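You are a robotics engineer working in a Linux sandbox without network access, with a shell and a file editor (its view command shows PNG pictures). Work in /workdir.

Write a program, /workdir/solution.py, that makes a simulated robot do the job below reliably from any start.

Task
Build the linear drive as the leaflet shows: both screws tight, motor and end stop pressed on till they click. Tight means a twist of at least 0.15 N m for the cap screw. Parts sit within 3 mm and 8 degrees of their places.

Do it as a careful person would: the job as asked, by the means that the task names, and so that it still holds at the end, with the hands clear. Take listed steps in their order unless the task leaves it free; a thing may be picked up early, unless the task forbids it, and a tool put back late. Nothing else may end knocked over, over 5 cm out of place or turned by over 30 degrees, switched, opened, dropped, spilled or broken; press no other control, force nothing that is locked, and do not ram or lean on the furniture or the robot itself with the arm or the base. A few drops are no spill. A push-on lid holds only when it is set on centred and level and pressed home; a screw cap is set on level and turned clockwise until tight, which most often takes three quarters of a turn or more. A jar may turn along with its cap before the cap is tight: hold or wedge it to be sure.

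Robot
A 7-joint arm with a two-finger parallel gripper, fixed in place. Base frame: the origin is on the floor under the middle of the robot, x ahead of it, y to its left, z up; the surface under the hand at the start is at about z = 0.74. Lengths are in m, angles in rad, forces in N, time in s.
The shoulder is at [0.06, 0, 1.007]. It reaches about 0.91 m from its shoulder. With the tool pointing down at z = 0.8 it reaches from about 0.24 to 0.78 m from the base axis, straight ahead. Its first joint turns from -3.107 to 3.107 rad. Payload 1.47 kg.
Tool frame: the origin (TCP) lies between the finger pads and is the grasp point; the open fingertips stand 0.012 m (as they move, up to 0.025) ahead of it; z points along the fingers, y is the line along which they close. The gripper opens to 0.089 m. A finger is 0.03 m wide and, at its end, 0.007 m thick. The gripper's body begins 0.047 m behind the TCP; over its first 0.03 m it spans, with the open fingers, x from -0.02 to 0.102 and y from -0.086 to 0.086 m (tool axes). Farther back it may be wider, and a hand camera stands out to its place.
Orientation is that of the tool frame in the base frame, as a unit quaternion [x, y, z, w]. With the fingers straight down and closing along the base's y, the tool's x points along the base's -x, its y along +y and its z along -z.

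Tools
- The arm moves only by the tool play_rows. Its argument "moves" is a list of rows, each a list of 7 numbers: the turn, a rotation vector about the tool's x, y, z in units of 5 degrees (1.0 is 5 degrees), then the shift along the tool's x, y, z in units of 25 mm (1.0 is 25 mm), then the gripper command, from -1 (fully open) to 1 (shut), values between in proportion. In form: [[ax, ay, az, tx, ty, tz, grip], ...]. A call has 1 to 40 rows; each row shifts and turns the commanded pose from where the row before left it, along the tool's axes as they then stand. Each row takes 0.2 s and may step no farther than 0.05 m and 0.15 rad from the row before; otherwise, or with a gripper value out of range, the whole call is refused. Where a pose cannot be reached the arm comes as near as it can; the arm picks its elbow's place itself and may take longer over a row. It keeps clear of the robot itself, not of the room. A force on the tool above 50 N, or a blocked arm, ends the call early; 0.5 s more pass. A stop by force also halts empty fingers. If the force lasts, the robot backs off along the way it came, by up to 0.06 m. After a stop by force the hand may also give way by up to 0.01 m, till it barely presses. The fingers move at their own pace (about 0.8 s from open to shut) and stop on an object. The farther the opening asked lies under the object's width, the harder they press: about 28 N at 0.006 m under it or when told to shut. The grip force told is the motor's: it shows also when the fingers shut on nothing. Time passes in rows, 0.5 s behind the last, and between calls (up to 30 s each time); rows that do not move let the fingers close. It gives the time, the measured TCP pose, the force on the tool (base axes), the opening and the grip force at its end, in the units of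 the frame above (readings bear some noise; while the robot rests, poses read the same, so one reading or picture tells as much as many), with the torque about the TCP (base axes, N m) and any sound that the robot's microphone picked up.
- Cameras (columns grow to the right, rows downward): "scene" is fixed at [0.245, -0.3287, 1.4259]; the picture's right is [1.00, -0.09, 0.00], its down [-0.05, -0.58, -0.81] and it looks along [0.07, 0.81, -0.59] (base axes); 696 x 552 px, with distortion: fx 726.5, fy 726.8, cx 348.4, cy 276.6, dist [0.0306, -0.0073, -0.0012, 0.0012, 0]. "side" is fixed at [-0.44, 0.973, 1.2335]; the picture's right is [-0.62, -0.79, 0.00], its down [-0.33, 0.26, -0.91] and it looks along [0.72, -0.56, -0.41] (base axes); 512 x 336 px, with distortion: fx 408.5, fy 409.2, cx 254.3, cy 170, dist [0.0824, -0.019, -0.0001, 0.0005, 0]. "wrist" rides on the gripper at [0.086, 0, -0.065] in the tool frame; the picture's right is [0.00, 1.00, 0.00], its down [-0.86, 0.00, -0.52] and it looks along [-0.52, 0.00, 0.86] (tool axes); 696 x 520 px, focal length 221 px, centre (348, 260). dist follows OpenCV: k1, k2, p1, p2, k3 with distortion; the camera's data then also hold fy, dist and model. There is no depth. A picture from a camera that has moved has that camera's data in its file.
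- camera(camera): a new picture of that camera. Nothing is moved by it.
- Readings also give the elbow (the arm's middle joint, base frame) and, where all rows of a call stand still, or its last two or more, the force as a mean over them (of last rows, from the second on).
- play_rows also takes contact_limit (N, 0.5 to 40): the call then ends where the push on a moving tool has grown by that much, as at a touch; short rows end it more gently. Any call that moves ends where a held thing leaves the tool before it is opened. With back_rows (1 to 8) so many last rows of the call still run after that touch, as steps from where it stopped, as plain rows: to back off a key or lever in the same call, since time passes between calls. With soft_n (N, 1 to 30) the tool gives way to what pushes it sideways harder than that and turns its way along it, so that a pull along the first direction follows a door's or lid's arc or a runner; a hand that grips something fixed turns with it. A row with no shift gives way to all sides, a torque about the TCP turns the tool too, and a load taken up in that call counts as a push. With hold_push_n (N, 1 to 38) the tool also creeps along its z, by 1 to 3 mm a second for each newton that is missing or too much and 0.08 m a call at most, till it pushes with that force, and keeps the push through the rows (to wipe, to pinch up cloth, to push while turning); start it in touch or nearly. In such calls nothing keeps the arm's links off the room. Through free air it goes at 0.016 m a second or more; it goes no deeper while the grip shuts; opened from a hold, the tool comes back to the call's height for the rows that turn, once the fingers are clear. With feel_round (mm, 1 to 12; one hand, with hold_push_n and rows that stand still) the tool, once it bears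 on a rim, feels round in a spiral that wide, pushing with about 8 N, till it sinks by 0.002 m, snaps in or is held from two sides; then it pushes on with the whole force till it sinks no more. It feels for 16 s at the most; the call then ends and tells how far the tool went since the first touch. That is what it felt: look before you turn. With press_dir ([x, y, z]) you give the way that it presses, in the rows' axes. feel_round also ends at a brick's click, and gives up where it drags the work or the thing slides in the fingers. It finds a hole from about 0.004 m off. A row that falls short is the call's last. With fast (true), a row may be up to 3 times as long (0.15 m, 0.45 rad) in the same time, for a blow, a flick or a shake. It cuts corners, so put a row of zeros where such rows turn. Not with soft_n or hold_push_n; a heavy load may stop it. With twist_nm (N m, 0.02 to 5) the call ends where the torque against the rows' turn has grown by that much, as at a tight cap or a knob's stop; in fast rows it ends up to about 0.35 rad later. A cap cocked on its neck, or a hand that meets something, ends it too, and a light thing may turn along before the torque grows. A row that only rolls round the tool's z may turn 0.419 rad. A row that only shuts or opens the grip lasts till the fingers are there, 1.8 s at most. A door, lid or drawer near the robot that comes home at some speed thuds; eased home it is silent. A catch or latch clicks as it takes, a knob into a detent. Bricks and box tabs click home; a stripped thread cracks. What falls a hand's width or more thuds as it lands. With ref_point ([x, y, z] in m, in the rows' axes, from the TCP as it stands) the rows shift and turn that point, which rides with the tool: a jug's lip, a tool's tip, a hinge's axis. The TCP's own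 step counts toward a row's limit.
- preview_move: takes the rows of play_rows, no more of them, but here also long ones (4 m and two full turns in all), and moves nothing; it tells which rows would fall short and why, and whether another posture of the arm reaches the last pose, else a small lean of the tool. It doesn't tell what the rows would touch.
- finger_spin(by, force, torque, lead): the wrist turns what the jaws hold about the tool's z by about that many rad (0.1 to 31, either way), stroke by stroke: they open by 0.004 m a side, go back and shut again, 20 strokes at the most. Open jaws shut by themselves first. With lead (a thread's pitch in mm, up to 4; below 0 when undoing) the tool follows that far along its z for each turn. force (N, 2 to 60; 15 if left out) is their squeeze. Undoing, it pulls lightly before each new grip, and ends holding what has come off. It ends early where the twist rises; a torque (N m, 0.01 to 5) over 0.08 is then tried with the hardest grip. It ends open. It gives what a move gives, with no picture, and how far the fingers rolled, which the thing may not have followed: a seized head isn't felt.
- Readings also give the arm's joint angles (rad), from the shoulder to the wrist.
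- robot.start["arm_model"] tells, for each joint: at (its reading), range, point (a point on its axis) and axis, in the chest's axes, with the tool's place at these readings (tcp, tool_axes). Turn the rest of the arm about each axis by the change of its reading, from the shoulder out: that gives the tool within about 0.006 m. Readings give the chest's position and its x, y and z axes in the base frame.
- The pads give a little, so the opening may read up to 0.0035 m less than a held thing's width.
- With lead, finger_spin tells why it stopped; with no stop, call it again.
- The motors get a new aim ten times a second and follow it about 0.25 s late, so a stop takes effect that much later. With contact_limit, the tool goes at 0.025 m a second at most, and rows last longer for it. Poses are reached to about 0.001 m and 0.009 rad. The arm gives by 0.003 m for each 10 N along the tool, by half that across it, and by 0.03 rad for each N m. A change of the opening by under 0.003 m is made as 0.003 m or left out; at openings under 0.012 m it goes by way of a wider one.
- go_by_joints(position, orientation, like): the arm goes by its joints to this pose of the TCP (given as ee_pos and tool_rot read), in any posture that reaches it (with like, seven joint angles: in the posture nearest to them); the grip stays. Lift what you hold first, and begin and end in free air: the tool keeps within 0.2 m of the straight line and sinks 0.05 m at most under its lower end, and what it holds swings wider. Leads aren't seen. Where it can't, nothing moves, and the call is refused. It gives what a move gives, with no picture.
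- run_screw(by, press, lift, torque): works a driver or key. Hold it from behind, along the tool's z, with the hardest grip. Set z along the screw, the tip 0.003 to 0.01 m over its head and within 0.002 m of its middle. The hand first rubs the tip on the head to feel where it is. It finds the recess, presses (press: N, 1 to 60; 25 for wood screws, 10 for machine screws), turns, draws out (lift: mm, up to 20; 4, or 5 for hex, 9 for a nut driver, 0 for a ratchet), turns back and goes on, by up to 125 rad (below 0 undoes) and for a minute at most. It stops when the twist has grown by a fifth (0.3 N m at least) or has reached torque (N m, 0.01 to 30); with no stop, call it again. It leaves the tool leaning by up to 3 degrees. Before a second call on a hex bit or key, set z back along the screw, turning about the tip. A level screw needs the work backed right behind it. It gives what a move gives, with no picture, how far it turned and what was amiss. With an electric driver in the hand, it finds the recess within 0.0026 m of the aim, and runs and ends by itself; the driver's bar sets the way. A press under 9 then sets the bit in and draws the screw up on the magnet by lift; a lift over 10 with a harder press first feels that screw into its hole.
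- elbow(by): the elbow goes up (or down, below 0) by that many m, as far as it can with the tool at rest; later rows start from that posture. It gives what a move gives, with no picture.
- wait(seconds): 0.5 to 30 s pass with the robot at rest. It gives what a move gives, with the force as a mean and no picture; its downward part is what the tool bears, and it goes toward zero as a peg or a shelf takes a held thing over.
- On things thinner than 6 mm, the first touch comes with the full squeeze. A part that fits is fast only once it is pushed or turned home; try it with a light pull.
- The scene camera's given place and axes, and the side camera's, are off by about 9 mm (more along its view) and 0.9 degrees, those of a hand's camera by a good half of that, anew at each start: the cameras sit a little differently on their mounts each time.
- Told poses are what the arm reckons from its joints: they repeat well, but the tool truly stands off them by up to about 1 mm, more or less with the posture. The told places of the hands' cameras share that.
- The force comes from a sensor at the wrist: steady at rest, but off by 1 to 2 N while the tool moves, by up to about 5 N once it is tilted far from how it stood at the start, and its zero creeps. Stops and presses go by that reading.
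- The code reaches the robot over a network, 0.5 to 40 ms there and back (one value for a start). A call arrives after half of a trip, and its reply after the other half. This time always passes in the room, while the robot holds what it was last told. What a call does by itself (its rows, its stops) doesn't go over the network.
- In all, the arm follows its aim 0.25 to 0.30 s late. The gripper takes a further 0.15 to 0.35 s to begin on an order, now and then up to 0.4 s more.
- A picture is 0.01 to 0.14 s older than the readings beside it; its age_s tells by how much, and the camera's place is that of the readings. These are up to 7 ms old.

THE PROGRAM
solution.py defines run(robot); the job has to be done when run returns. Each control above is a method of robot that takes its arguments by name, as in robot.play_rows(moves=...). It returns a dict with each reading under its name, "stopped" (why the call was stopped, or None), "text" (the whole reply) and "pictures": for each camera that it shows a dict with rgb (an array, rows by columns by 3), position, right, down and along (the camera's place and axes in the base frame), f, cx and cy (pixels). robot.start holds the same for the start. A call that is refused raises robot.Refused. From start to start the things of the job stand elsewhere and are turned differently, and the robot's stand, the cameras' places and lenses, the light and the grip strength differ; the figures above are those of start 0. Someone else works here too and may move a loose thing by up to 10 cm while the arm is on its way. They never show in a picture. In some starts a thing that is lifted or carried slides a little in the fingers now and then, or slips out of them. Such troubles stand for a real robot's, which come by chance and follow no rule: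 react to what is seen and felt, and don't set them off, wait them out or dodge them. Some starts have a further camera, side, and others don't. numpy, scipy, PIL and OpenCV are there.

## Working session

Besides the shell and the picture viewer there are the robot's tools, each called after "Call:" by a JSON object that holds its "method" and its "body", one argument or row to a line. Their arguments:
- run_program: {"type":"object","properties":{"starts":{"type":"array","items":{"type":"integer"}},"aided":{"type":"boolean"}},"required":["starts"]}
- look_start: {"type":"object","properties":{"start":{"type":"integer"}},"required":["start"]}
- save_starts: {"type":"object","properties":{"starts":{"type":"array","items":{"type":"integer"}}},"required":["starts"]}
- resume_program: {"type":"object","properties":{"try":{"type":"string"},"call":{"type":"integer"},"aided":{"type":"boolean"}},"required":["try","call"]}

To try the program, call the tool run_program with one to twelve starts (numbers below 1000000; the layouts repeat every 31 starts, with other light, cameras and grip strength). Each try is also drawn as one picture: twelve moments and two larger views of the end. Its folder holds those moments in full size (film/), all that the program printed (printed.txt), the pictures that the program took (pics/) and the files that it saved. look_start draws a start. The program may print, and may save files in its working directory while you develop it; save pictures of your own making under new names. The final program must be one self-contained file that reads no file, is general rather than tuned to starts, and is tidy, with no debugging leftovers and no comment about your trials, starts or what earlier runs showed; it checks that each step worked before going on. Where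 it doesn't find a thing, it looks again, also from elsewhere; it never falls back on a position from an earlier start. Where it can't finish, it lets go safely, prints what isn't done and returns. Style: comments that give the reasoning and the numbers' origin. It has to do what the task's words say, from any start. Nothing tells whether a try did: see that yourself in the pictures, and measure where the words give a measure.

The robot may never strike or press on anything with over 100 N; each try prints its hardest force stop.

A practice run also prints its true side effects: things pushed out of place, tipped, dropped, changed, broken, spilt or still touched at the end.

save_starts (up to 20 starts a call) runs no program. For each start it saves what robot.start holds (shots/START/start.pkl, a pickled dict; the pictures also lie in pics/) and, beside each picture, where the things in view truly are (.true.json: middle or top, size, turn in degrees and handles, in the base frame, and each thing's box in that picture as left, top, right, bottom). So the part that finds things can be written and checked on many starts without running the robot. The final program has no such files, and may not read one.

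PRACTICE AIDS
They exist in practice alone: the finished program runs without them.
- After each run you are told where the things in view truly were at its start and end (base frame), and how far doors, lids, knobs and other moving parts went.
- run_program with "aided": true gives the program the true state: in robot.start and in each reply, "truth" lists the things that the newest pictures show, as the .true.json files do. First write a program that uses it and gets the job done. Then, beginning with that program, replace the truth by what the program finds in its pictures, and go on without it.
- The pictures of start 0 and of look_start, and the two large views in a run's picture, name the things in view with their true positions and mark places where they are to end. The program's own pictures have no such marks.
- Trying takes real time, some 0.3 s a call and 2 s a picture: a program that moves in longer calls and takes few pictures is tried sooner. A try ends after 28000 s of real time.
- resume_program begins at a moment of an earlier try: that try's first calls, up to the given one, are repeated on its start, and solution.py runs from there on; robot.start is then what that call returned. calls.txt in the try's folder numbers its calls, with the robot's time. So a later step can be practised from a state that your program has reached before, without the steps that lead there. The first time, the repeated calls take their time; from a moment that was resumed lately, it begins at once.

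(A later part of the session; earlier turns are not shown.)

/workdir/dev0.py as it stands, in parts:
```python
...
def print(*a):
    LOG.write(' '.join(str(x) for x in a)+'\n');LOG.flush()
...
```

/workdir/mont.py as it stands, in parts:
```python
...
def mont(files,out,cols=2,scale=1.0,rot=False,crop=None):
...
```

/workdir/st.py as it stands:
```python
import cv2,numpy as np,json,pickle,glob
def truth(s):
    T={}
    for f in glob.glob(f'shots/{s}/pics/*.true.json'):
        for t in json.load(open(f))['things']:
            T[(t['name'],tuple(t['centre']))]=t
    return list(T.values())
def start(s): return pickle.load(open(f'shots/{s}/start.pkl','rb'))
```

```bash
mkdir -p /workdir/src; cd /workdir; cat > src/a_base.py <<'EOF'
import cv2
import numpy as np
from scipy.optimize import least_squares
from scipy.spatial.transform import Rotation

MM = 1e-3
DEG = np.pi / 180
TABLE = 0.74                        # height of the bench top, from the task
UP = np.array([0.0, 0.0, 1.0])


class Trouble(Exception):
    """A step went wrong in a way that a fresh look and another try may mend."""


# ---------------------------------------------------------------- poses (4 x 4 matrices, also in stacks)

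def wrap(angle, period=2 * np.pi):
    return (angle + period / 2) % period - period / 2


def heading(angle):
    return np.stack([np.cos(angle), np.sin(angle), np.zeros_like(angle, dtype=float)], -1)


def pose(place=(0, 0, 0), turn=(0, 0, 0)):
    """The pose with this origin and this rotation vector."""
    place, turn = np.broadcast_arrays(np.asarray(place, float), np.asarray(turn, float))
    out = np.zeros(place.shape[:-1] + (4, 4))
    out[..., :3, :3] = Rotation.from_rotvec(turn.reshape(-1, 3).copy()).as_matrix().reshape(out[..., :3, :3].shape)
    out[..., :3, 3] = place
    out[..., 3, 3] = 1
    return out


def upright(place, yaw=0.0):
    return pose(place, np.multiply.outer(yaw, UP))


def tool_pose(place, yaw, lean=0.0):
    """Fingers down with the camera side toward yaw; a lean over 0 lifts the camera side."""
    return upright(place, yaw) @ np.diag([1.0, -1, -1, 1]) @ pose(turn=np.multiply.outer(lean, [0, 1, 0]))


def shifted(frame, by):
    return pose(by) @ frame


def apply(frame, points):
    return np.asarray(points, float) @ np.swapaxes(frame[..., :3, :3], -1, -2) + (
        frame[..., None, :3, 3] if frame.ndim > 2 else frame[:3, 3])


def yaw_of(frame):
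    """Read from the y axis, which stays level when the tool leans."""
    sign = np.sign(np.cross(frame[..., :3, 0], frame[..., :3, 1])[..., 2] + 1e-9)
    return np.arctan2(-sign * frame[..., 0, 1], sign * frame[..., 1, 1])


def turn_of(matrix):
    return Rotation.from_matrix(matrix[..., :3, :3]).as_rotvec()


inv, norm = np.linalg.inv, np.linalg.norm
EOF
cat > src/b_arm.py <<'EOF'


# ---------------------------------------------------------------- the arm

OPEN = 0.0887                       # widest opening, as the gripper reads it


def fingertip(opening):
    """How far the tips stand ahead of the TCP: the fingers swing on 55 mm links (12 mm open, 25 mm at most)."""
    return np.sqrt(0.055 ** 2 - (opening / 2 - 0.0089) ** 2) - 0.030


class Arm:
    """Moves in the base frame. Rows are steps from the commanded pose, so that pose is kept here."""

    def __init__(self, robot):
        self.robot = robot
        model = robot.start["arm_model"]
        chest = np.array(robot.start["chest position"])
        self.zero, self.limits = np.array(model["at"]), np.array(model["range"])
        self.pivots = np.array(model["point"]) + chest
        self.axes = np.array(model["axis"]) / norm(model["axis"], axis=1)[:, None]
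        self.home = pose(chest + model["tcp"], turn_of(np.array(model["tool_axes"]).T))
        self.opening = OPEN
        self.heard = ""
        self.note(robot.start)
        self.aim = self.pose

    def note(self, reply):
        self.reply = reply
        self.pose = pose(reply["ee_pos"], Rotation.from_quat(reply["tool_rot"]).as_rotvec())
        self.joints = np.array(reply["joint angles"])
        self.force = np.array(reply.get("mean force", reply["ft_force"]))
        self.width = reply["gripper_width"]
        self.heard += str(reply.get("heard") or "") + " "
        return reply["stopped"]

    def bearing(self, place):
        """The direction from the shoulder to a place."""
        away = place - self.pivots[0]
        return np.arctan2(away[..., 1], away[..., 0])

    def chain(self, joints):
        """Tool poses, joint places and joint axes for a stack of joint angles."""
        frame = np.tile(np.eye(4), (len(joints), 1, 1))
        pivots, axes = [], []
        for pivot, axis, angle in zip(self.pivots, self.axes, (joints - self.zero).T):
            pivots.append(frame[:, :3, :3] @ pivot + frame[:, :3, 3])
            axes.append(frame[:, :3, :3] @ axis)
            frame = frame @ pose(pivot, np.outer(angle, axis)) @ pose(-pivot)
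        return frame @ self.home, np.stack(pivots, 1), np.stack(axes, 1)

    def solve(self, targets, seed=None):
        """Joint angles for a stack of tool poses, and whether each is reached with room to spare.

        The spare joint keeps the elbow on top, and swings it only to keep the last joint off its stops.
        """
        if seed is None:
            bearing = self.bearing(targets[:, :3, 3])
            joints = np.tile([0, 0.3, 0, 1.7, 0, 1.0, 0], (len(targets), 1))
            joints[:, 0], joints[:, 6] = bearing, wrap(bearing - yaw_of(targets))
        else:
            joints = np.broadcast_to(seed, (len(targets), 7)).copy()
        for step in range(16):
            tool, pivots, axes = self.chain(joints)
            miss = np.c_[targets[:, :3, 3] - tool[:, :3, 3], turn_of(targets @ inv(tool)) * 0.3]
            jacobian = np.concatenate([np.cross(axes, tool[:, None, :3, 3] - pivots), axes * 0.3], 2)
            wish = np.zeros_like(joints)
            if step < 12:
                wish[:, 2] = -0.7 * joints[:, 2]
                wish[:, 6] = -3 * np.sign(joints[:, 6]) * np.maximum(abs(joints[:, 6]) - 2.65, 0)
            rest = miss - np.einsum("nj,njk->nk", wish, jacobian)
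            gram = np.swapaxes(jacobian, 1, 2) @ jacobian + 1e-4 * np.eye(6)
            joints += np.clip(wish + (jacobian @ np.linalg.solve(gram, rest[..., None]))[..., 0], -0.4, 0.4)
        inside = np.all((joints > self.limits[:, 0] + 0.15) & (joints < self.limits[:, 1] - 0.15), 1)
        # Joint 4 under 0.65 is an arm that is all but stretched; joint 6 near 0 lines two axes up.
        supple = (joints[:, 3] > 0.65) & (joints[:, 5] > 0.2) & (abs(joints[:, 2]) < 0.8)
        return joints, (norm(miss, axis=1) < 0.5 * MM) & inside & supple

    def play(self, rows, **options):
        grip = float(np.clip(1 - 2 * self.opening / OPEN, -1, 1))
        return self.note(self.robot.play_rows(moves=[[*map(float, row), grip] for row in rows], **options))

    def line(self, target, step=0.03, rest=1, **options):
        """Go straight to a pose in steps of that length; tells why it stopped short, if it did."""
        change = inv(self.aim) @ target
        shift, turn = change[:3, 3], turn_of(change)
        count = int(np.clip(np.ceil(max(norm(shift) / step, norm(turn) / 0.1)), 1, 40 - rest))
        rows = [np.r_[turn / count / (5 * DEG), pose(turn=-turn * i / count)[:3, :3] @ shift / count / 0.025]
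                for i in range(count)]
        stopped = self.play(rows + [np.zeros(6)] * rest, **options)
        self.aim = target
        if stopped or "short" in self.reply["text"]:
            self.aim = self.pose
        return stopped

    def jump(self, target, joints):
        """Go by the joints, which also puts the elbow back where solve wants it."""
        quaternion = Rotation.from_matrix(target[:3, :3]).as_quat()
        stopped = self.note(self.robot.go_by_joints(position=target[:3, 3].tolist(),
                                                    orientation=quaternion.tolist(), like=joints.tolist()))
        self.aim = self.pose if stopped else target
        return stopped

    def grip(self, opening):
        self.opening = min(max(opening, 0.0), OPEN)
        return self.play([np.zeros(6)] * 2)
EOF
cat > dev.py <<'EOF'
# ---- dev wrapper (appended by build.py)
import os as _os, pickle as _pk, time as _tm, builtins as _bi
_LOG = open('log.txt', 'w') if 'runs' in _os.getcwd() else None
np.set_printoptions(precision=4, suppress=True, linewidth=200)
def log(*a):
    _bi.print(*a, file=_LOG, flush=True)
class Rec:
    def __init__(s, r):
        s.r = r; s.start = r.start; s.Refused = r.Refused; s.n = 0; s.last = r.start; s.f = open('rec.pkl', 'wb'); s.tag = ''; s.truth = {}
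        _pk.dump(dict(n=0, name='start', kw={}, out={k: v for k, v in r.start.items() if k != 'pictures'}), s.f)
    def __getattr__(s, name):
        def call(**kw):
            t = _tm.time(); out = getattr(s.r, name)(**kw); s.n += 1
            o = {k: v for k, v in out.items() if k != 'pictures'}
            o['pictures'] = {c: {k: v for k, v in p.items() if k != 'rgb'} for c, p in (out.get('pictures') or {}).items()}
            if name == 'camera': s.seen = out.get('truth')
            else: s.last = o; o.pop('truth', None)
            _pk.dump(dict(n=s.n, name=name, kw=kw, out=o, real=_tm.time() - t, tag=s.tag, last=s.last), s.f); s.f.flush()
            return out
        return call
EOF
cat > build.py <<'EOF'
import sys,glob
src=''.join(open(f).read() for f in sorted(glob.glob('/workdir/src/*.py')))
open('/workdir/sol.py','w').write(src)
extra=''.join(open('/workdir/'+f).read() for f in sys.argv[1:])
open('/workdir/solution.py','w').write(src+('\n\n'+extra if extra else ''))
EOF
cat > x1.py <<'EOF'
def run(robot):
    r=Rec(robot);a=Arm(r)
    T={t['name']:t for t in robot.start['truth']}
    sp=T['short threaded spindle'];H=upright([*sp['centre'][:2],0],np.radians(sp['yaw']))@pose([-.16,-.06,0])
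    def view(x,y,z,turn,lean,tag):
        c=apply(H,[x,y,0])
        for k in range(12):
            b=a.bearing(c);t=tool_pose([0,0,z],b+turn*DEG,lean*DEG);t=shifted(t,(c-apply(t,[.086,0,-.065]))*[1,1,0])
            q,ok=a.solve(t[None])
            if ok[0]: break
            c=c-.02*heading(b)
        t0=a.reply['time_s'];w=_tm.time();s=a.jump(t,q[0]);t1=a.reply['time_s'];p1=a.pose
        a.play([np.zeros(6)])
        log(k,s,round(t1-t0,1),round(_tm.time()-w,1),q[0],a.joints-q[0],(a.pose-t)[:3,3]*1e3,(a.pose-p1)[:3,3]*1e3,turn_of(inv(t)@a.pose))
        r.tag=tag;r.camera(camera='wrist')
    a.grip(0)
    for v in [(-.3,-.15,1.0,70,15),(-.3,.08,1.0,0,25),(-.1,.1,1.0,20,25),(-.1,-.15,1.0,110,0),(0,-.02,1.0,0,25),(.1,-.15,1.0,-110,0),(.1,.1,1.0,-20,25),(.3,.08,1.0,0,25),(.3,-.15,1.0,-70,15),(0,-.2,1.0,0,30)]: view(*v,'survey')
    a.grip(OPEN)
    for v in [(0,-.1,.99,150,-10),(0,0,.99,0,10)]: view(*v,'open')
EOF
python build.py dev.py x1.py; python - <<'EOF'
import sol,time,numpy as np
from sol import *
from st import start
class R: start=start(0)
a=Arm(R)
print(a.chain(a.joints[None])[0][0]-a.pose)
np.set_printoptions(precision=2,suppress=True,linewidth=200)
for lean in (0,-38,30):
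  for r in (.3,.5,.65,.72,.8):
    y=np.arange(0,360,10)*DEG;t=time.time();q,ok=a.solve(tool_pose([.06+r,0,.77],y,lean*DEG));print(lean,r,''.join('#' if o else '.' for o in ok),q[18],round(time.time()-t,3))
EOF
```

```text
[[ 5.87952087e-07 -1.07854124e-03 -1.12483857e-04 -2.99380193e-04]
 [-1.07860256e-03 -7.31001851e-07  5.46461063e-04  1.48735530e-04]
 [ 1.11894394e-04  5.46582067e-04  1.55636168e-07  3.04913368e-04]
 [ 0.00000000e+00  0.00000000e+00  0.00000000e+00  0.00000000e+00]]
0 0.3 #################...################ [ 0.36 -0.11 -0.39  2.85 -0.11  0.39 -3.06] 0.008
0 0.5 #################################### [-0.52  0.48  0.52  2.11 -0.39  0.65 -2.87] 0.008
0 0.65 #################################### [-0.34  0.92  0.49  1.36 -0.47  0.99 -2.89] 0.008
0 0.72 .................................... [-0.13  1.28  0.41  0.63 -0.41  1.28 -3.03] 0.008
0 0.8 .................................... [-0.17  1.1   0.09  0.75 -0.09  1.24 -3.03] 0.008
-38 0.3 ################.....############### [ 0.53 -2.15  0.51  3.9   0.27  0.82 -2.89] 0.008
-38 0.5 ################.....############### [ 0.36  0.48 -0.44  2.57 -0.33 -0.57 -2.76] 0.008
-38 0.65 ........########.....########....... [ 0.05  0.7  -0.15  2.   -0.48 -0.25 -2.66] 0.008
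-38 0.72 ..........######.....######......... [-0.11  0.86  0.04  1.66 -0.67 -0.05 -2.56] 0.008
-38 0.8 ..............#########............. [-0.21  1.13  0.27  1.18 -0.66  0.22 -2.71] 0.008
30 0.3 ....############.....############... [-0.42  0.26  0.41  2.38 -0.11  1.05 -3.05] 0.008
30 0.5 ...###############.###############.. [-0.38  0.85  0.52  1.47 -0.34  1.46 -2.92] 0.008
30 0.65 ...#########.............#########.. [ 0.16  1.9   0.13  0.1  -0.16  2.5  -3.24] 0.008
30 0.72 ..#######...................#######. [ 0.19  1.9  -0.08  0.1  -0.09  2.6  -3.46] 0.008
30 0.8 #####...........................#### [ 0.41  1.9  -0.36  0.1  -0.31  2.6  -3.5 ] 0.008
```

```bash
cd /workdir; python - <<'EOF'
s=open('src/b_arm.py').read()
a=s.index('    def solve(');b=s.index('    def play(')
s=s[:a]+'''    def solve(self, targets, seed=None):
        """Joint angles for a stack of tool poses, and what each posture costs (infinite: out of reach).

        The spare joint keeps the elbow on top, and swings it only to keep the wrist's joints off their stops.
        """
        count = len(targets)
        if seed is None:                            # the wrist may be straight or rolled either way
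            rolls = np.repeat([0.0, -1.5, 1.5], count)
            targets = np.tile(targets, (3, 1, 1))
            joints = np.tile([0, 0.3, 0, 1.7, 0, 0.8, 0], (3 * count, 1))
            joints[:, 0], joints[:, 4] = self.bearing(targets[:, :3, 3]), rolls
            joints[:, 6] = wrap(joints[:, 0] - yaw_of(targets) - rolls)
        else:
            joints = np.broadcast_to(seed, (count, 7)).copy()
        for _ in range(18):
            tool, pivots, axes = self.chain(joints)
            miss = np.c_[targets[:, :3, 3] - tool[:, :3, 3], turn_of(targets @ inv(tool)) * 0.3]
            jacobian = np.concatenate([np.cross(axes, tool[:, None, :3, 3] - pivots), axes * 0.3], 2)
            over = joints - np.clip(joints, self.limits[:, 0] + 0.5, self.limits[:, 1] - 0.5)
            pull = 9 * over + joints * [0, 0, 1, 0, 0.03, 0, 0]
            stiff = 9 * (over != 0) + np.array([0.3, 0.3, 1, 0.3, 0.3, 0.3, 0.3])
            gram = jacobian @ np.swapaxes(jacobian, 1, 2) + 1e-5 * stiff[..., None] * np.eye(7)
            step = np.linalg.solve(gram, jacobian @ miss[..., None] - 1e-5 * pull[..., None])[..., 0]
            joints += step * np.minimum(1, 0.5 / abs(step).max(1, keepdims=True, initial=1e-9))
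        # The arm is stretched straight at 0.4 rad of joint 4; nearer than 0.3 rad to that it follows badly.
        good = (norm(miss, axis=1) < MM) & (abs(over).max(1) < 0.35) & (joints[:, 3] > 0.7) & (abs(joints[:, 2]) < 1)
        cost = np.where(good, (pull * joints).sum(1) / 3 + np.maximum(1.1 - joints[:, 3], 0), np.inf)
        best = np.argmin(cost.reshape(-1, count), 0) * count + np.arange(count)
        return joints[best], cost[best]

'''+s[b:]
open('src/b_arm.py','w').write(s)
EOF
sed -i 's/if ok\[0\]: break/if np.isfinite(ok[0]): break/' x1.py
python build.py dev.py x1.py; python - <<'EOF'
import sol,time,numpy as np
from sol import *
from st import start
class R: start=start(0)
a=Arm(R)
np.set_printoptions(precision=2,suppress=True,linewidth=200)
for lean in (0,-38,30):
  for r in (.25,.3,.4,.5,.6,.7,.8):
    y=np.arange(0,360,10)*DEG;t=time.time();q,ok=a.solve(tool_pose([.06+r,0,.77],y,lean*DEG));print(lean,r,''.join(str(min(9,int(o*5))) if o<99 else '.' for o in ok),q[18],q[16],round(time.time()-t,3))
EOF
```

```text
0 0.25 .................999................ [-0.72 -0.38  0.92  2.99  0.68  0.49  2.69] [ 0.29 -0.29 -0.37  3.02 -0.26  0.41 -2.62] 0.015
0 0.3 888888888888888999.99988888888888888 [ 1.15 -0.28 -1.29  2.82 -0.62  0.47 -2.71] [ 0.31 -0.11 -0.33  2.85 -0.09  0.39 -2.73] 0.014
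0 0.4 000000000000000158.85100000000000000 [-1.12  0.37  1.06  2.47 -0.62  0.57 -2.69] [-0.38  0.18  0.37  2.51 -0.14  0.47 -2.69] 0.013
0 0.5 000000000000000025652000000000000000 [-0.78  0.59  0.8   2.09 -0.64  0.73 -2.7 ] [-0.33  0.44  0.33  2.12 -0.24  0.62 -2.62] 0.013
0 0.6 000000000000000025852000000000000000 [-0.6   0.86  0.76  1.63 -0.7   0.95 -2.73] [-0.26  0.71  0.31  1.66 -0.28  0.82 -2.62] 0.013
0 0.7 000000000000000159995100000000000000 [-0.34  1.21  0.76  0.92 -0.76  1.24 -2.86] [-0.17  1.1   0.34  0.95 -0.34  1.14 -2.66] 0.013
0 0.8 .................................... [-0.35  1.29  0.39  0.77 -0.4   1.29 -2.83] [-0.15  1.2   0.14  0.77 -0.14  1.19 -2.66] 0.013
-38 0.25 00000000369997.........7999630000000 [ 0.78  0.74 -0.74  3.27 -0.26 -1.41 -2.66] [-1.25 -1.54  1.76  3.23 -0.8  -1.21 -1.1 ] 0.013
-38 0.3 000000000025829999.99992852000000000 [ 0.93  0.63 -0.96  3.16 -0.38 -1.16 -2.6 ] [-0.03 -0.14  0.07  2.93 -2.44  0.36 -0.35] 0.013
-38 0.4 000000000000000005950000000000000000 [ 0.77  0.5  -0.85  2.88 -0.41 -0.83 -2.64] [-0.    0.13  0.01  2.61 -2.37  0.31 -0.46] 0.014
-38 0.5 000000000000000000300000000000000000 [ 0.48  0.52 -0.59  2.56 -0.45 -0.6  -2.62] [-0.04  0.35  0.01  2.29 -2.17  0.24 -0.71] 0.013
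-38 0.6 .....100000000000000000000000001.... [-0.23  0.63  0.13  1.84 -2.38 -0.02 -0.9 ] [-0.04  0.57 -0.01  1.97 -1.79  0.19 -1.1 ] 0.013
-38 0.7 ..........00000000000000000......... [-0.06  0.81 -0.03  1.76 -0.64 -0.11 -2.56] [-0.01  0.8  -0.04  1.64 -1.22  0.18 -1.65] 0.013
-38 0.8 ..............100020001............. [-0.27  1.16  0.38  1.16 -0.84  0.27 -2.62] [ 0.03  1.12 -0.03  1.13 -0.64  0.34 -2.22] 0.014
30 0.25 99...9.99999999.......99999999.9...9 [-1.41  0.62  1.36  2.53 -0.61  1.17 -2.62] [-0.52  0.11  0.42  2.58  0.1   0.97 -2.97] 0.013
30 0.3 .9999386421357999...9997531246839999 [-1.17  0.6   1.17  2.35 -0.54  1.19 -2.69] [-0.96  0.34  0.86  2.4  -0.13  1.03 -2.75] 0.013
30 0.4 300000000000124567876542100000000000 [-0.83  0.75  0.94  1.95 -0.54  1.33 -2.72] [-0.67  0.58  0.65  2.01 -0.19  1.18 -2.7 ] 0.013
30 0.5 000000000000002357975320000000000000 [-0.59  1.    0.86  1.44 -0.6   1.55 -2.76] [-0.47  0.84  0.54  1.51 -0.22  1.39 -2.68] 0.014
30 0.6 000000000000002.......20000000000000 [-0.22  1.45  0.82  0.35 -0.71  1.97 -2.93] [-0.15  1.34  0.34  0.5  -0.15  1.83 -2.77] 0.013
30 0.7 0000000001.................100000000 [-0.35  1.34  0.56  0.7  -0.41  1.86 -2.77] [-0.21  1.24  0.27  0.7  -0.08  1.72 -2.7 ] 0.013
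30 0.8 00011...........................1100 [-0.32  1.29  0.36  0.7  -0.24  1.76 -2.79] [-0.19  1.22  0.22  0.7  -0.06  1.66 -2.69] 0.013
```

Call:
{"method": "run_program", "body": {
  "starts": [0,6,7,11,22,30],
  "aided": true
}}

```text
start 0: the program ran to its end; ended at 45 s after 38 calls; force stops 0; side effects: none; picture: runs/021_start0/film.png
truly, at the start (base frame, m): small black ball bearing middle [0.001, 0.637, 0.745], turned -68.0 degrees; white gear wheel middle [0.156, 0.513, 0.751], turned -1.0 degrees; brass pinion middle [0.182, 0.39, 0.752], turned -76.0 degrees; short threaded spindle middle [0.495, 0.41, 0.835], turned -45.0 degrees; blue housing cover middle [0.13, 0.697, 0.748], turned -103.0 degrees; large orange ball bearing middle [0.077, 0.569, 0.746], turned -134.0 degrees; red buffer ring middle [0.274, 0.251, 0.745], turned 35.0 degrees; bronze half nut middle [0.097, 0.397, 0.753], turned 125.0 degrees; bronze half nut middle [0.269, 0.409, 0.753], turned -129.0 degrees; green nut carriage middle [0.576, 0.434, 0.757], turned -151.0 degrees; cap screw middle [0.384, 0.613, 0.75], turned 138.0 degrees; cap screw middle [0.509, 0.488, 0.75], turned -147.0 degrees; yellow end stop middle [0.641, 0.4, 0.749], turned -142.0 degrees; black motor middle [0.448, 0.499, 0.778], turned 179.0 degrees; gear housing middle [0.339, 0.481, 0.77], turned -45.0 degrees; tee handled hex key middle [0.495, 0.276, 0.798], turned -45.0 degrees
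truly, at the end (base frame, m): small black ball bearing middle [0.001, 0.637, 0.745], turned -68.0 degrees; white gear wheel middle [0.156, 0.513, 0.751], turned -1.0 degrees; brass pinion middle [0.182, 0.39, 0.752], turned -76.0 degrees; short threaded spindle middle [0.495, 0.41, 0.835], turned -45.0 degrees; blue housing cover middle [0.13, 0.697, 0.748], turned -103.0 degrees; large orange ball bearing middle [0.077, 0.569, 0.746], turned -134.0 degrees; red buffer ring middle [0.274, 0.251, 0.745], turned 35.0 degrees; bronze half nut middle [0.097, 0.397, 0.753], turned 125.0 degrees; bronze half nut middle [0.269, 0.409, 0.753], turned -129.0 degrees; green nut carriage middle [0.576, 0.434, 0.757], turned -151.0 degrees; cap screw middle [0.384, 0.613, 0.75], turned 138.0 degrees; cap screw middle [0.509, 0.488, 0.75], turned -147.0 degrees; yellow end stop middle [0.641, 0.4, 0.749], turned -142.0 degrees; black motor middle [0.448, 0.499, 0.778], turned 179.0 degrees; gear housing middle [0.339, 0.481, 0.77], turned -45.0 degrees; tee handled hex key middle [0.495, 0.276, 0.798], turned -45.0 degrees

start 6: the program crashed; ended at 33 s after 29 calls; force stops 0; side effects: none; picture: runs/021_start6/film.png
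truly, at the start (base frame, m): small black ball bearing middle [0.66, 0.055, 0.745], turned 94.0 degrees; white gear wheel middle [0.368, 0.334, 0.751], turned -16.0 degrees; brass pinion middle [0.371, 0.124, 0.752], turned -115.0 degrees; short threaded spindle middle [0.59, -0.16, 0.835], turned -90.0 degrees; blue housing cover middle [0.636, 0.248, 0.748], turned 174.0 degrees; large orange ball bearing middle [0.29, 0.152, 0.746], turned -169.0 degrees; red buffer ring middle [0.653, -0.028, 0.745], turned 14.0 degrees; bronze half nut middle [0.489, 0.172, 0.753], turned 177.0 degrees; bronze half nut middle [0.389, -0.087, 0.753], turned -14.0 degrees; green nut carriage middle [0.33, -0.201, 0.757], turned 126.0 degrees; cap screw middle [0.68, -0.33, 0.75], turned -89.0 degrees; cap screw middle [0.537, -0.157, 0.75], turned 8.0 degrees; yellow end stop middle [0.666, -0.154, 0.749], turned -32.0 degrees; black motor middle [0.664, 0.122, 0.778], turned -178.0 degrees; tee handled hex key middle [0.495, -0.255, 0.798], turned -90.0 degrees; gear housing middle [0.53, 0.0, 0.77], turned -90.0 degrees
truly, at the end (base frame, m): small black ball bearing middle [0.66, 0.055, 0.745], turned 94.0 degrees; white gear wheel middle [0.368, 0.334, 0.751], turned -16.0 degrees; brass pinion middle [0.371, 0.124, 0.752], turned -115.0 degrees; short threaded spindle middle [0.59, -0.16, 0.835], turned -90.0 degrees; blue housing cover middle [0.636, 0.248, 0.748], turned 174.0 degrees; large orange ball bearing middle [0.29, 0.152, 0.746], turned -169.0 degrees; red buffer ring middle [0.653, -0.028, 0.745], turned 14.0 degrees; bronze half nut middle [0.489, 0.172, 0.753], turned 177.0 degrees; bronze half nut middle [0.389, -0.087, 0.753], turned -14.0 degrees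; green nut carriage middle [0.33, -0.201, 0.757], turned 126.0 degrees; cap screw middle [0.68, -0.33, 0.75], turned -89.0 degrees; cap screw middle [0.537, -0.157, 0.75], turned 8.0 degrees; yellow end stop middle [0.666, -0.154, 0.749], turned -32.0 degrees; black motor middle [0.664, 0.122, 0.778], turned -178.0 degrees; tee handled hex key middle [0.495, -0.255, 0.798], turned -90.0 degrees; gear housing middle [0.53, 0.0, 0.77], turned -90.0 degrees
Traceback (most recent call last):
  File "solution.py", line 213, in run
    for v in [(-.3,-.15,1.0,70,15),(-.3,.08,1.0,0,25),(-.1,.1,1.0,20,25),(-.1,-.15,1.0,110,0),(0,-.02,1.0,0,25),(.1,-.15,1.0,-110,0),(.1,.1,1.0,-20,25),(.3,.08,1.0,0,25),(.3,-.15,1.0,-70,15),(0,-.2,1.0,0,30)]: view(*v,'survey')
                                                                                                                                                                                                                  ~~~~^^^^^^^^^^^^^
  File "solution.py", line 208, in view
    t0=a.reply['time_s'];w=_tm.time();s=a.jump(t,q[0]);t1=a.reply['time_s'];p1=a.pose
                                        ~~~~~~^^^^^^^^
  File "solution.py", line 167, in jump
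    stopped = self.note(self.robot.go_by_joints(position=target[:3, 3].tolist(),
                        ~~~~~~~~~~~~~~~~~~~~~~~^^^^^^^^^^^^^^^^^^^^^^^^^^^^^^^^^
  File "solution.py", line 189, in call
    t = _tm.time(); out = getattr(s.r, name)(**kw); s.n += 1
                          ~~~~~~~~~~~~~~~~~~^^^^^^
Refused: it found no way there; nothing moved

start 7: the program ran to its end; ended at 46 s after 38 calls; force stops 0; side effects: none; picture: runs/021_start7/film.png
truly, at the start (base frame, m): small black ball bearing middle [0.317, 0.638, 0.745], turned -17.0 degrees; white gear wheel middle [-0.034, 0.713, 0.751], turned -97.0 degrees; brass pinion middle [0.285, 0.348, 0.752], turned 150.0 degrees; short threaded spindle middle [0.46, 0.445, 0.835], turned -45.0 degrees; blue housing cover middle [0.161, 0.746, 0.748], turned -39.0 degrees; large orange ball bearing middle [0.123, 0.461, 0.746], turned 112.0 degrees; red buffer ring middle [0.171, 0.56, 0.745], turned -43.0 degrees; bronze half nut middle [0.257, 0.403, 0.753], turned 1.0 degrees; bronze half nut middle [0.047, 0.463, 0.753], turned 136.0 degrees; green nut carriage middle [0.301, 0.268, 0.757], turned 118.0 degrees; cap screw middle [0.212, 0.378, 0.75], turned -176.0 degrees; cap screw middle [0.409, 0.467, 0.745], turned 170.0 degrees; yellow end stop middle [0.405, 0.196, 0.749], turned -76.0 degrees; black motor middle [0.57, 0.495, 0.778], turned -78.0 degrees; tee handled hex key middle [0.46, 0.311, 0.798], turned -45.0 degrees; gear housing middle [0.304, 0.516, 0.77], turned -45.0 degrees
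truly, at the end (base frame, m): small black ball bearing middle [0.317, 0.638, 0.745], turned -17.0 degrees; white gear wheel middle [-0.034, 0.713, 0.751], turned -97.0 degrees; brass pinion middle [0.285, 0.348, 0.752], turned 150.0 degrees; short threaded spindle middle [0.46, 0.445, 0.835], turned -45.0 degrees; blue housing cover middle [0.161, 0.746, 0.748], turned -39.0 degrees; large orange ball bearing middle [0.123, 0.461, 0.746], turned 112.0 degrees; red buffer ring middle [0.171, 0.56, 0.745], turned -43.0 degrees; bronze half nut middle [0.257, 0.403, 0.753], turned 1.0 degrees; bronze half nut middle [0.047, 0.463, 0.753], turned 136.0 degrees; green nut carriage middle [0.301, 0.268, 0.757], turned 118.0 degrees; cap screw middle [0.212, 0.378, 0.75], turned -176.0 degrees; cap screw middle [0.409, 0.467, 0.745], turned 170.0 degrees; yellow end stop middle [0.405, 0.196, 0.749], turned -76.0 degrees; black motor middle [0.57, 0.495, 0.778], turned -78.0 degrees; gear housing middle [0.304, 0.516, 0.77], turned -45.0 degrees; tee handled hex key middle [0.46, 0.311, 0.798], turned -45.0 degrees

start 11: the program ran to its end; ended at 44 s after 38 calls; force stops 0; side effects: none; picture: runs/021_start11/film.png
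truly, at the start (base frame, m): small black ball bearing middle [0.287, 0.407, 0.745], turned -151.0 degrees; white gear wheel middle [0.187, 0.503, 0.751], turned 51.0 degrees; brass pinion middle [0.378, 0.399, 0.752], turned -90.0 degrees; short threaded spindle middle [0.601, 0.445, 0.835], turned -45.0 degrees; blue housing cover middle [0.239, 0.616, 0.748], turned 144.0 degrees; large orange ball bearing middle [0.078, 0.617, 0.746], turned -179.0 degrees; red buffer ring middle [0.497, 0.196, 0.745], turned -125.0 degrees; bronze half nut middle [0.44, 0.379, 0.753], turned -30.0 degrees; bronze half nut middle [0.532, 0.264, 0.753], turned -133.0 degrees; green nut carriage middle [0.419, 0.252, 0.757], turned 29.0 degrees; cap screw middle [0.598, 0.544, 0.75], turned -73.0 degrees; cap screw middle [0.67, 0.329, 0.746], turned -14.0 degrees; yellow end stop middle [0.65, 0.587, 0.749], turned 94.0 degrees; black motor middle [0.572, 0.143, 0.778], turned 7.0 degrees; gear housing middle [0.445, 0.516, 0.77], turned -45.0 degrees; tee handled hex key middle [0.601, 0.311, 0.798], turned -45.0 degrees
truly, at the end (base frame, m): small black ball bearing middle [0.287, 0.407, 0.745], turned -151.0 degrees; white gear wheel middle [0.187, 0.503, 0.751], turned 51.0 degrees; brass pinion middle [0.378, 0.399, 0.752], turned -90.0 degrees; short threaded spindle middle [0.601, 0.445, 0.835], turned -45.0 degrees; blue housing cover middle [0.239, 0.616, 0.748], turned 144.0 degrees; large orange ball bearing middle [0.078, 0.617, 0.746], turned -179.0 degrees; red buffer ring middle [0.497, 0.196, 0.745], turned -125.0 degrees; bronze half nut middle [0.44, 0.379, 0.753], turned -30.0 degrees; bronze half nut middle [0.532, 0.264, 0.753], turned -133.0 degrees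; green nut carriage middle [0.419, 0.252, 0.757], turned 29.0 degrees; cap screw middle [0.598, 0.544, 0.75], turned -73.0 degrees; cap screw middle [0.67, 0.329, 0.746], turned -14.0 degrees; yellow end stop middle [0.65, 0.587, 0.749], turned 94.0 degrees; black motor middle [0.572, 0.143, 0.778], turned 7.0 degrees; gear housing middle [0.445, 0.516, 0.77], turned -45.0 degrees; tee handled hex key middle [0.601, 0.311, 0.798], turned -45.0 degrees

start 22: the program ran to its end; ended at 44 s after 38 calls; force stops 0; side effects: none; picture: runs/021_start22/film.png
truly, at the start (base frame, m): small black ball bearing middle [0.495, 0.134, 0.745], turned -89.0 degrees; white gear wheel middle [0.418, 0.525, 0.751], turned 111.0 degrees; brass pinion middle [0.647, 0.189, 0.752], turned 0.0 degrees; short threaded spindle middle [0.59, 0.14, 0.835], turned -90.0 degrees; blue housing cover middle [0.597, 0.624, 0.748], turned 173.0 degrees; large orange ball bearing middle [0.36, 0.376, 0.746], turned -73.0 degrees; red buffer ring middle [0.398, 0.161, 0.745], turned 127.0 degrees; bronze half nut middle [0.649, 0.38, 0.753], turned -94.0 degrees; bronze half nut middle [0.305, 0.456, 0.753], turned -112.0 degrees; green nut carriage middle [0.473, -0.098, 0.757], turned -173.0 degrees; cap screw middle [0.562, -0.02, 0.75], turned -19.0 degrees; cap screw middle [0.421, -0.002, 0.757], turned 88.0 degrees; yellow end stop middle [0.742, 0.133, 0.749], turned -6.0 degrees; black motor middle [0.731, 0.195, 0.778], turned 146.0 degrees; gear housing middle [0.53, 0.3, 0.77], turned -90.0 degrees
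truly, at the end (base frame, m): small black ball bearing middle [0.495, 0.134, 0.745], turned -89.0 degrees; white gear wheel middle [0.418, 0.525, 0.751], turned 111.0 degrees; brass pinion middle [0.647, 0.189, 0.752], turned 0.0 degrees; short threaded spindle middle [0.59, 0.14, 0.835], turned -90.0 degrees; blue housing cover middle [0.597, 0.624, 0.748], turned 173.0 degrees; large orange ball bearing middle [0.36, 0.376, 0.746], turned -73.0 degrees; red buffer ring middle [0.398, 0.161, 0.745], turned 127.0 degrees; bronze half nut middle [0.649, 0.38, 0.753], turned -94.0 degrees; bronze half nut middle [0.305, 0.456, 0.753], turned -112.0 degrees; green nut carriage middle [0.473, -0.098, 0.757], turned -173.0 degrees; cap screw middle [0.562, -0.02, 0.75], turned -19.0 degrees; cap screw middle [0.421, -0.002, 0.757], turned 88.0 degrees; yellow end stop middle [0.742, 0.133, 0.749], turned -6.0 degrees; black motor middle [0.731, 0.195, 0.778], turned 146.0 degrees; gear housing middle [0.53, 0.3, 0.77], turned -90.0 degrees; tee handled hex key middle [0.495, 0.045, 0.798], turned -90.0 degrees

start 30: the program ran to its end; ended at 46 s after 38 calls; force stops 0; side effects: none; picture: runs/021_start30/film.png
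truly, at the start (base frame, m): small black ball bearing middle [0.239, 0.315, 0.745], turned -42.0 degrees; white gear wheel middle [0.026, 0.664, 0.751], turned 48.0 degrees; brass pinion middle [0.134, 0.465, 0.752], turned -36.0 degrees; short threaded spindle middle [0.495, 0.41, 0.835], turned -45.0 degrees; blue housing cover middle [0.227, 0.675, 0.748], turned 126.0 degrees; large orange ball bearing middle [0.074, 0.531, 0.746], turned 115.0 degrees; red buffer ring middle [0.091, 0.408, 0.745], turned 63.0 degrees; bronze half nut middle [0.255, 0.384, 0.753], turned -84.0 degrees; bronze half nut middle [0.448, 0.52, 0.753], turned -80.0 degrees; green nut carriage middle [0.418, 0.174, 0.757], turned 73.0 degrees; cap screw middle [0.323, 0.352, 0.75], turned 116.0 degrees; cap screw middle [0.389, 0.397, 0.755], turned -63.0 degrees; yellow end stop middle [0.415, 0.333, 0.749], turned 135.0 degrees; black motor middle [0.668, 0.496, 0.778], turned -51.0 degrees; tee handled hex key middle [0.495, 0.276, 0.798], turned -45.0 degrees; gear housing middle [0.339, 0.481, 0.77], turned -45.0 degrees
truly, at the end (base frame, m): small black ball bearing middle [0.239, 0.315, 0.745], turned -42.0 degrees; white gear wheel middle [0.026, 0.664, 0.751], turned 48.0 degrees; brass pinion middle [0.134, 0.465, 0.752], turned -36.0 degrees; short threaded spindle middle [0.495, 0.41, 0.835], turned -45.0 degrees; blue housing cover middle [0.227, 0.675, 0.748], turned 126.0 degrees; large orange ball bearing middle [0.074, 0.531, 0.746], turned 115.0 degrees; red buffer ring middle [0.091, 0.408, 0.745], turned 63.0 degrees; bronze half nut middle [0.255, 0.384, 0.753], turned -84.0 degrees; bronze half nut middle [0.448, 0.52, 0.753], turned -80.0 degrees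; green nut carriage middle [0.418, 0.174, 0.757], turned 73.0 degrees; cap screw middle [0.323, 0.352, 0.75], turned 116.0 degrees; cap screw middle [0.389, 0.397, 0.755], turned -63.0 degrees; yellow end stop middle [0.415, 0.333, 0.749], turned 135.0 degrees; black motor middle [0.668, 0.496, 0.778], turned -51.0 degrees; gear housing middle [0.339, 0.481, 0.77], turned -45.0 degrees; tee handled hex key middle [0.495, 0.276, 0.798], turned -45.0 degrees
```

```bash
cd /workdir; ls runs | tail -6; cat runs/021_start0/log.txt runs/021_start6/log.txt
```

```text
021_start0
021_start11
021_start22
021_start30
021_start6
021_start7
0 None 1.5 1.0 [ 1.4264  0.283   0.0025  1.6135  0.2756  1.22   -1.522 ] [-0.0494 -0.      0.0565  0.0045 -0.0136 -0.009   0.005 ] [ 0.1493  0.4183 -0.3   ] [ 1.   0.3 -0.4] [-0.0027  0.0019 -0.0021]
0 None 2.5 1.9 [ 1.4073  0.5058 -0.      1.4196 -0.0001  0.7798  0.0001] [ 0.0067 -0.0018 -0.005   0.0024 -0.0029 -0.0028  0.0029] [-0.5495  0.1866  0.2   ] [-0.1 -0.1  0.2] [-0.0037  0.0017 -0.0021]
0 None 1.4 0.9 [ 1.0748  0.2645  0.003   1.7562  0.2589  0.7351 -0.5791] [-0.0488  0.0005  0.053   0.0018 -0.0179 -0.0041  0.0151] [0.3394 0.1062 0.    ] [ 0.7  0.9 -0.5] [0.0025 0.0013 0.003 ]
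0 None 2.4 1.9 [ 1.1799  0.0586 -0.      1.8763 -0.      1.2066 -2.0845] [-0.1429  0.0004  0.145  -0.0003 -0.007  -0.0006  0.0055] [-0.0125  0.0127 -0.2   ] [-0.2 -0.1  0.4] [-0.0021  0.0019  0.0007]
0 None 3.1 1.6 [ 1.0542 -0.2433  0.      2.3623 -0.0001  0.5862  0.0002] [-0.0452 -0.0007  0.042   0.0027  0.0241 -0.0012 -0.0212] [ 0.1424 -0.4868 -0.1   ] [0.1 0.  0. ] [ 0.0025  0.0011 -0.002 ]
0 None 3.1 1.7 [ 1.0852 -0.1617  0.      2.1202 -0.      1.183   2.1105] [-0.1112 -0.0063  0.105   0.0058  0.021  -0.005  -0.0215] [-0.462  -0.1536 -0.1   ] [ 0.   0.1 -0.1] [ 0.0025 -0.0037 -0.0032]
0 None 2.4 1.5 [ 0.9285  0.1237 -0.0016  1.9406 -0.275   0.6941  0.602 ] [-0.0485 -0.0017  0.0506  0.0024 -0.011   0.0009  0.004 ] [-0.1333 -0.4871  0.2   ] [-0.3 -0.1  0.1] [-0.0012  0.0004 -0.0028]
0 None 2.2 1.9 [ 0.5358  0.0871 -0.      2.0029 -0.0001  0.6152  0.0002] [ 0.0612 -0.0001 -0.065   0.0011  0.0141  0.0008 -0.0092] [-0.233   0.1121 -0.1   ] [-0.2 -0.6  0. ] [ 0.0034 -0.0006  0.0017]
0 None 2.6 1.3 [ 0.6916 -0.2702  0.0024  2.2462 -0.2843  1.166   1.6291] [-0.0476 -0.0008  0.0396 -0.0002  0.0153 -0.005  -0.0131] [0.3727 0.1404 0.2   ] [0.2 0.2 0. ] [ 0.0007 -0.004   0.0012]
0 None 2.6 1.7 [ 1.1555 -0.9794  0.0295  2.8809  0.0421  0.7166 -0.0307] [-0.0125  0.0034  0.0085 -0.0029  0.0159  0.0024 -0.0143] [0.4882 0.1005 0.    ] [0.8 0.1 0. ] [ 0.0011 -0.0038 -0.0001]
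0 None 3.6 1.8 [ 0.9762  0.1221  0.0673  1.8716 -0.1031  0.9943 -2.6262] [-0.0022 -0.0001  0.0027 -0.0026  0.0021  0.0027 -0.0008] [0.0115 0.0737 0.3   ] [-0.3 -0.2  0. ] [-0.0005  0.0009  0.0024]
0 None 3.7 1.6 [ 1.0447 -0.0969  0.      2.1311 -0.0001  0.9328  0.0002] [-0.1107 -0.0011  0.106   0.0019  0.0161 -0.0028 -0.0102] [-0.0612  0.2614  0.2   ] [ 0.   0.1 -0.2] [0.0003 0.0013 0.0022]
0 None 5.2 2.8 [ 0.4751 -0.2038 -0.0019  2.1841  0.2854  1.1581 -1.6163] [-0.0181  0.0018  0.0159 -0.0021  0.0026  0.0009 -0.0037] [ 0.4534  0.1111 -0.2   ] [ 0.1 -0.2  0.1] [ 0.0006 -0.0026 -0.0007]
0 None 2.5 1.5 [ 0.4992  0.0527  0.      2.0451  0.0002  0.6075 -0.0002] [-0.1122 -0.0007  0.113  -0.0011 -0.0092  0.0035  0.0092] [0.0094 0.1688 0.6   ] [0.  0.2 1.2] [ 0.0003 -0.0013  0.005 ]
0 None 1.7 1.3 [ 0.0922 -0.0699 -0.001   2.1678  0.2909  0.6638 -0.6268] [ 0.0838 -0.0001 -0.083  -0.0018 -0.0079  0.0012  0.0038] [0.132  0.2985 0.1   ] [ 0.   0.6 -0.1] [ 0.0028  0.0002 -0.0029]
0 None 2.4 1.3 [ 0.0848 -0.3441 -0.      2.2911  0.0001  1.1946 -2.1379] [ 0.0352 -0.0019 -0.03    0.0009 -0.0121 -0.0006  0.0089] [ 0.1205 -0.0385 -0.2   ] [ 0.3 -0.1  0.1] [ 0.0009 -0.0027 -0.0032]
0 None 3.1 1.9 [-0.0003 -0.566  -0.      2.6212  0.0003  0.6501 -0.0004] [-0.0047 -0.001   0.003  -0.0002  0.0087 -0.0011 -0.0066] [-0.0277  0.2     0.    ] [0.1 0.1 0.1] [0.0039 0.0012 0.0009]
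0 None 3.2 1.5 [-0.0848 -0.3445 -0.      2.2915  0.0001  1.1947  2.138 ] [-0.0322  0.0005  0.03   -0.0015  0.0089  0.0013 -0.01  ] [ 0.6205 -0.0615  0.2   ] [ 0.   0.  -0.1] [-0.0009  0.0018 -0.0031]
0 None 2.5 1.7 [-0.0927 -0.0702  0.001   2.1681 -0.2906  0.6636  0.6264] [ 0.0807  0.0002 -0.08   -0.0021 -0.0094  0.0034  0.0086] [ 0.132  -0.2985  0.4   ] [ 0.   0.2 -0.3] [-0.0009 -0.0003  0.0033]
0 None 1.5 1.1 [-0.4995  0.0527  0.      2.0451  0.0002  0.6075 -0.0002] [-0.0115  0.0013  0.012  -0.0051 -0.0032  0.0065  0.0022] [-0.0906  0.0312  0.    ] [-0.4 -0.2  0.2] [-0.0016 -0.0034 -0.0013]
0 None 2.5 1.5 [-0.4753 -0.2043  0.0019  2.1847 -0.2853  1.1581  1.6162] [ 0.0093  0.0023 -0.0109 -0.0027  0.0023  0.0029 -0.0002] [ 0.0534 -0.2111 -0.1   ] [ 0.2  0.  -0.3] [-0.0026 -0.0038  0.0032]
```

```bash
cd /workdir; cat > rec.py <<'EOF'
import pickle,cv2,numpy as np,glob,os
np.set_printoptions(precision=4,suppress=True,linewidth=200)
def load(d):
    L=[];f=open(f'/workdir/runs/{d}/rec.pkl','rb')
    try:
        while 1: L.append(pickle.load(f))
    except (EOFError,pickle.UnpicklingError): pass
    files=sorted(glob.glob(f'/workdir/runs/{d}/pics/*.png'),key=lambda f:int(os.path.basename(f).split('_')[0]));files=[f for f in files if int(os.path.basename(f).split('_')[0])>0]
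    cams=[l for l in L if l['name']=='camera']
    for l,f in zip(cams[::-1],files[::-1]): l['file']=f
    return L
def shots(d,tag=None): return [l for l in load(d) if l['name']=='camera' and (tag is None or l['tag'].startswith(tag))]
def pic(l):
    p=dict(next(iter(l['out']['pictures'].values())));p['rgb']=cv2.imread(l['file'])[...,::-1].copy();return p
EOF
python - <<'EOF'
from rec import *;from mont import *
S=shots('021_start30');print([s['file'][-14:] for s in S],[s['n'] for s in S])
mont([s['file'] for s in S],'v/a.png',3,.9)
EOF
```

```text
['/005_wrist.png', '/008_wrist.png', '/012_wrist.png', '/015_wrist.png', '/019_wrist.png', '/022_wrist.png', '/026_wrist.png', '/029_wrist.png', '/033_wrist.png', '/036_wrist.png', '/041_wrist.png', '/045_wrist.png'] [4, 7, 10, 13, 16, 19, 22, 25, 28, 31, 35, 38]
```

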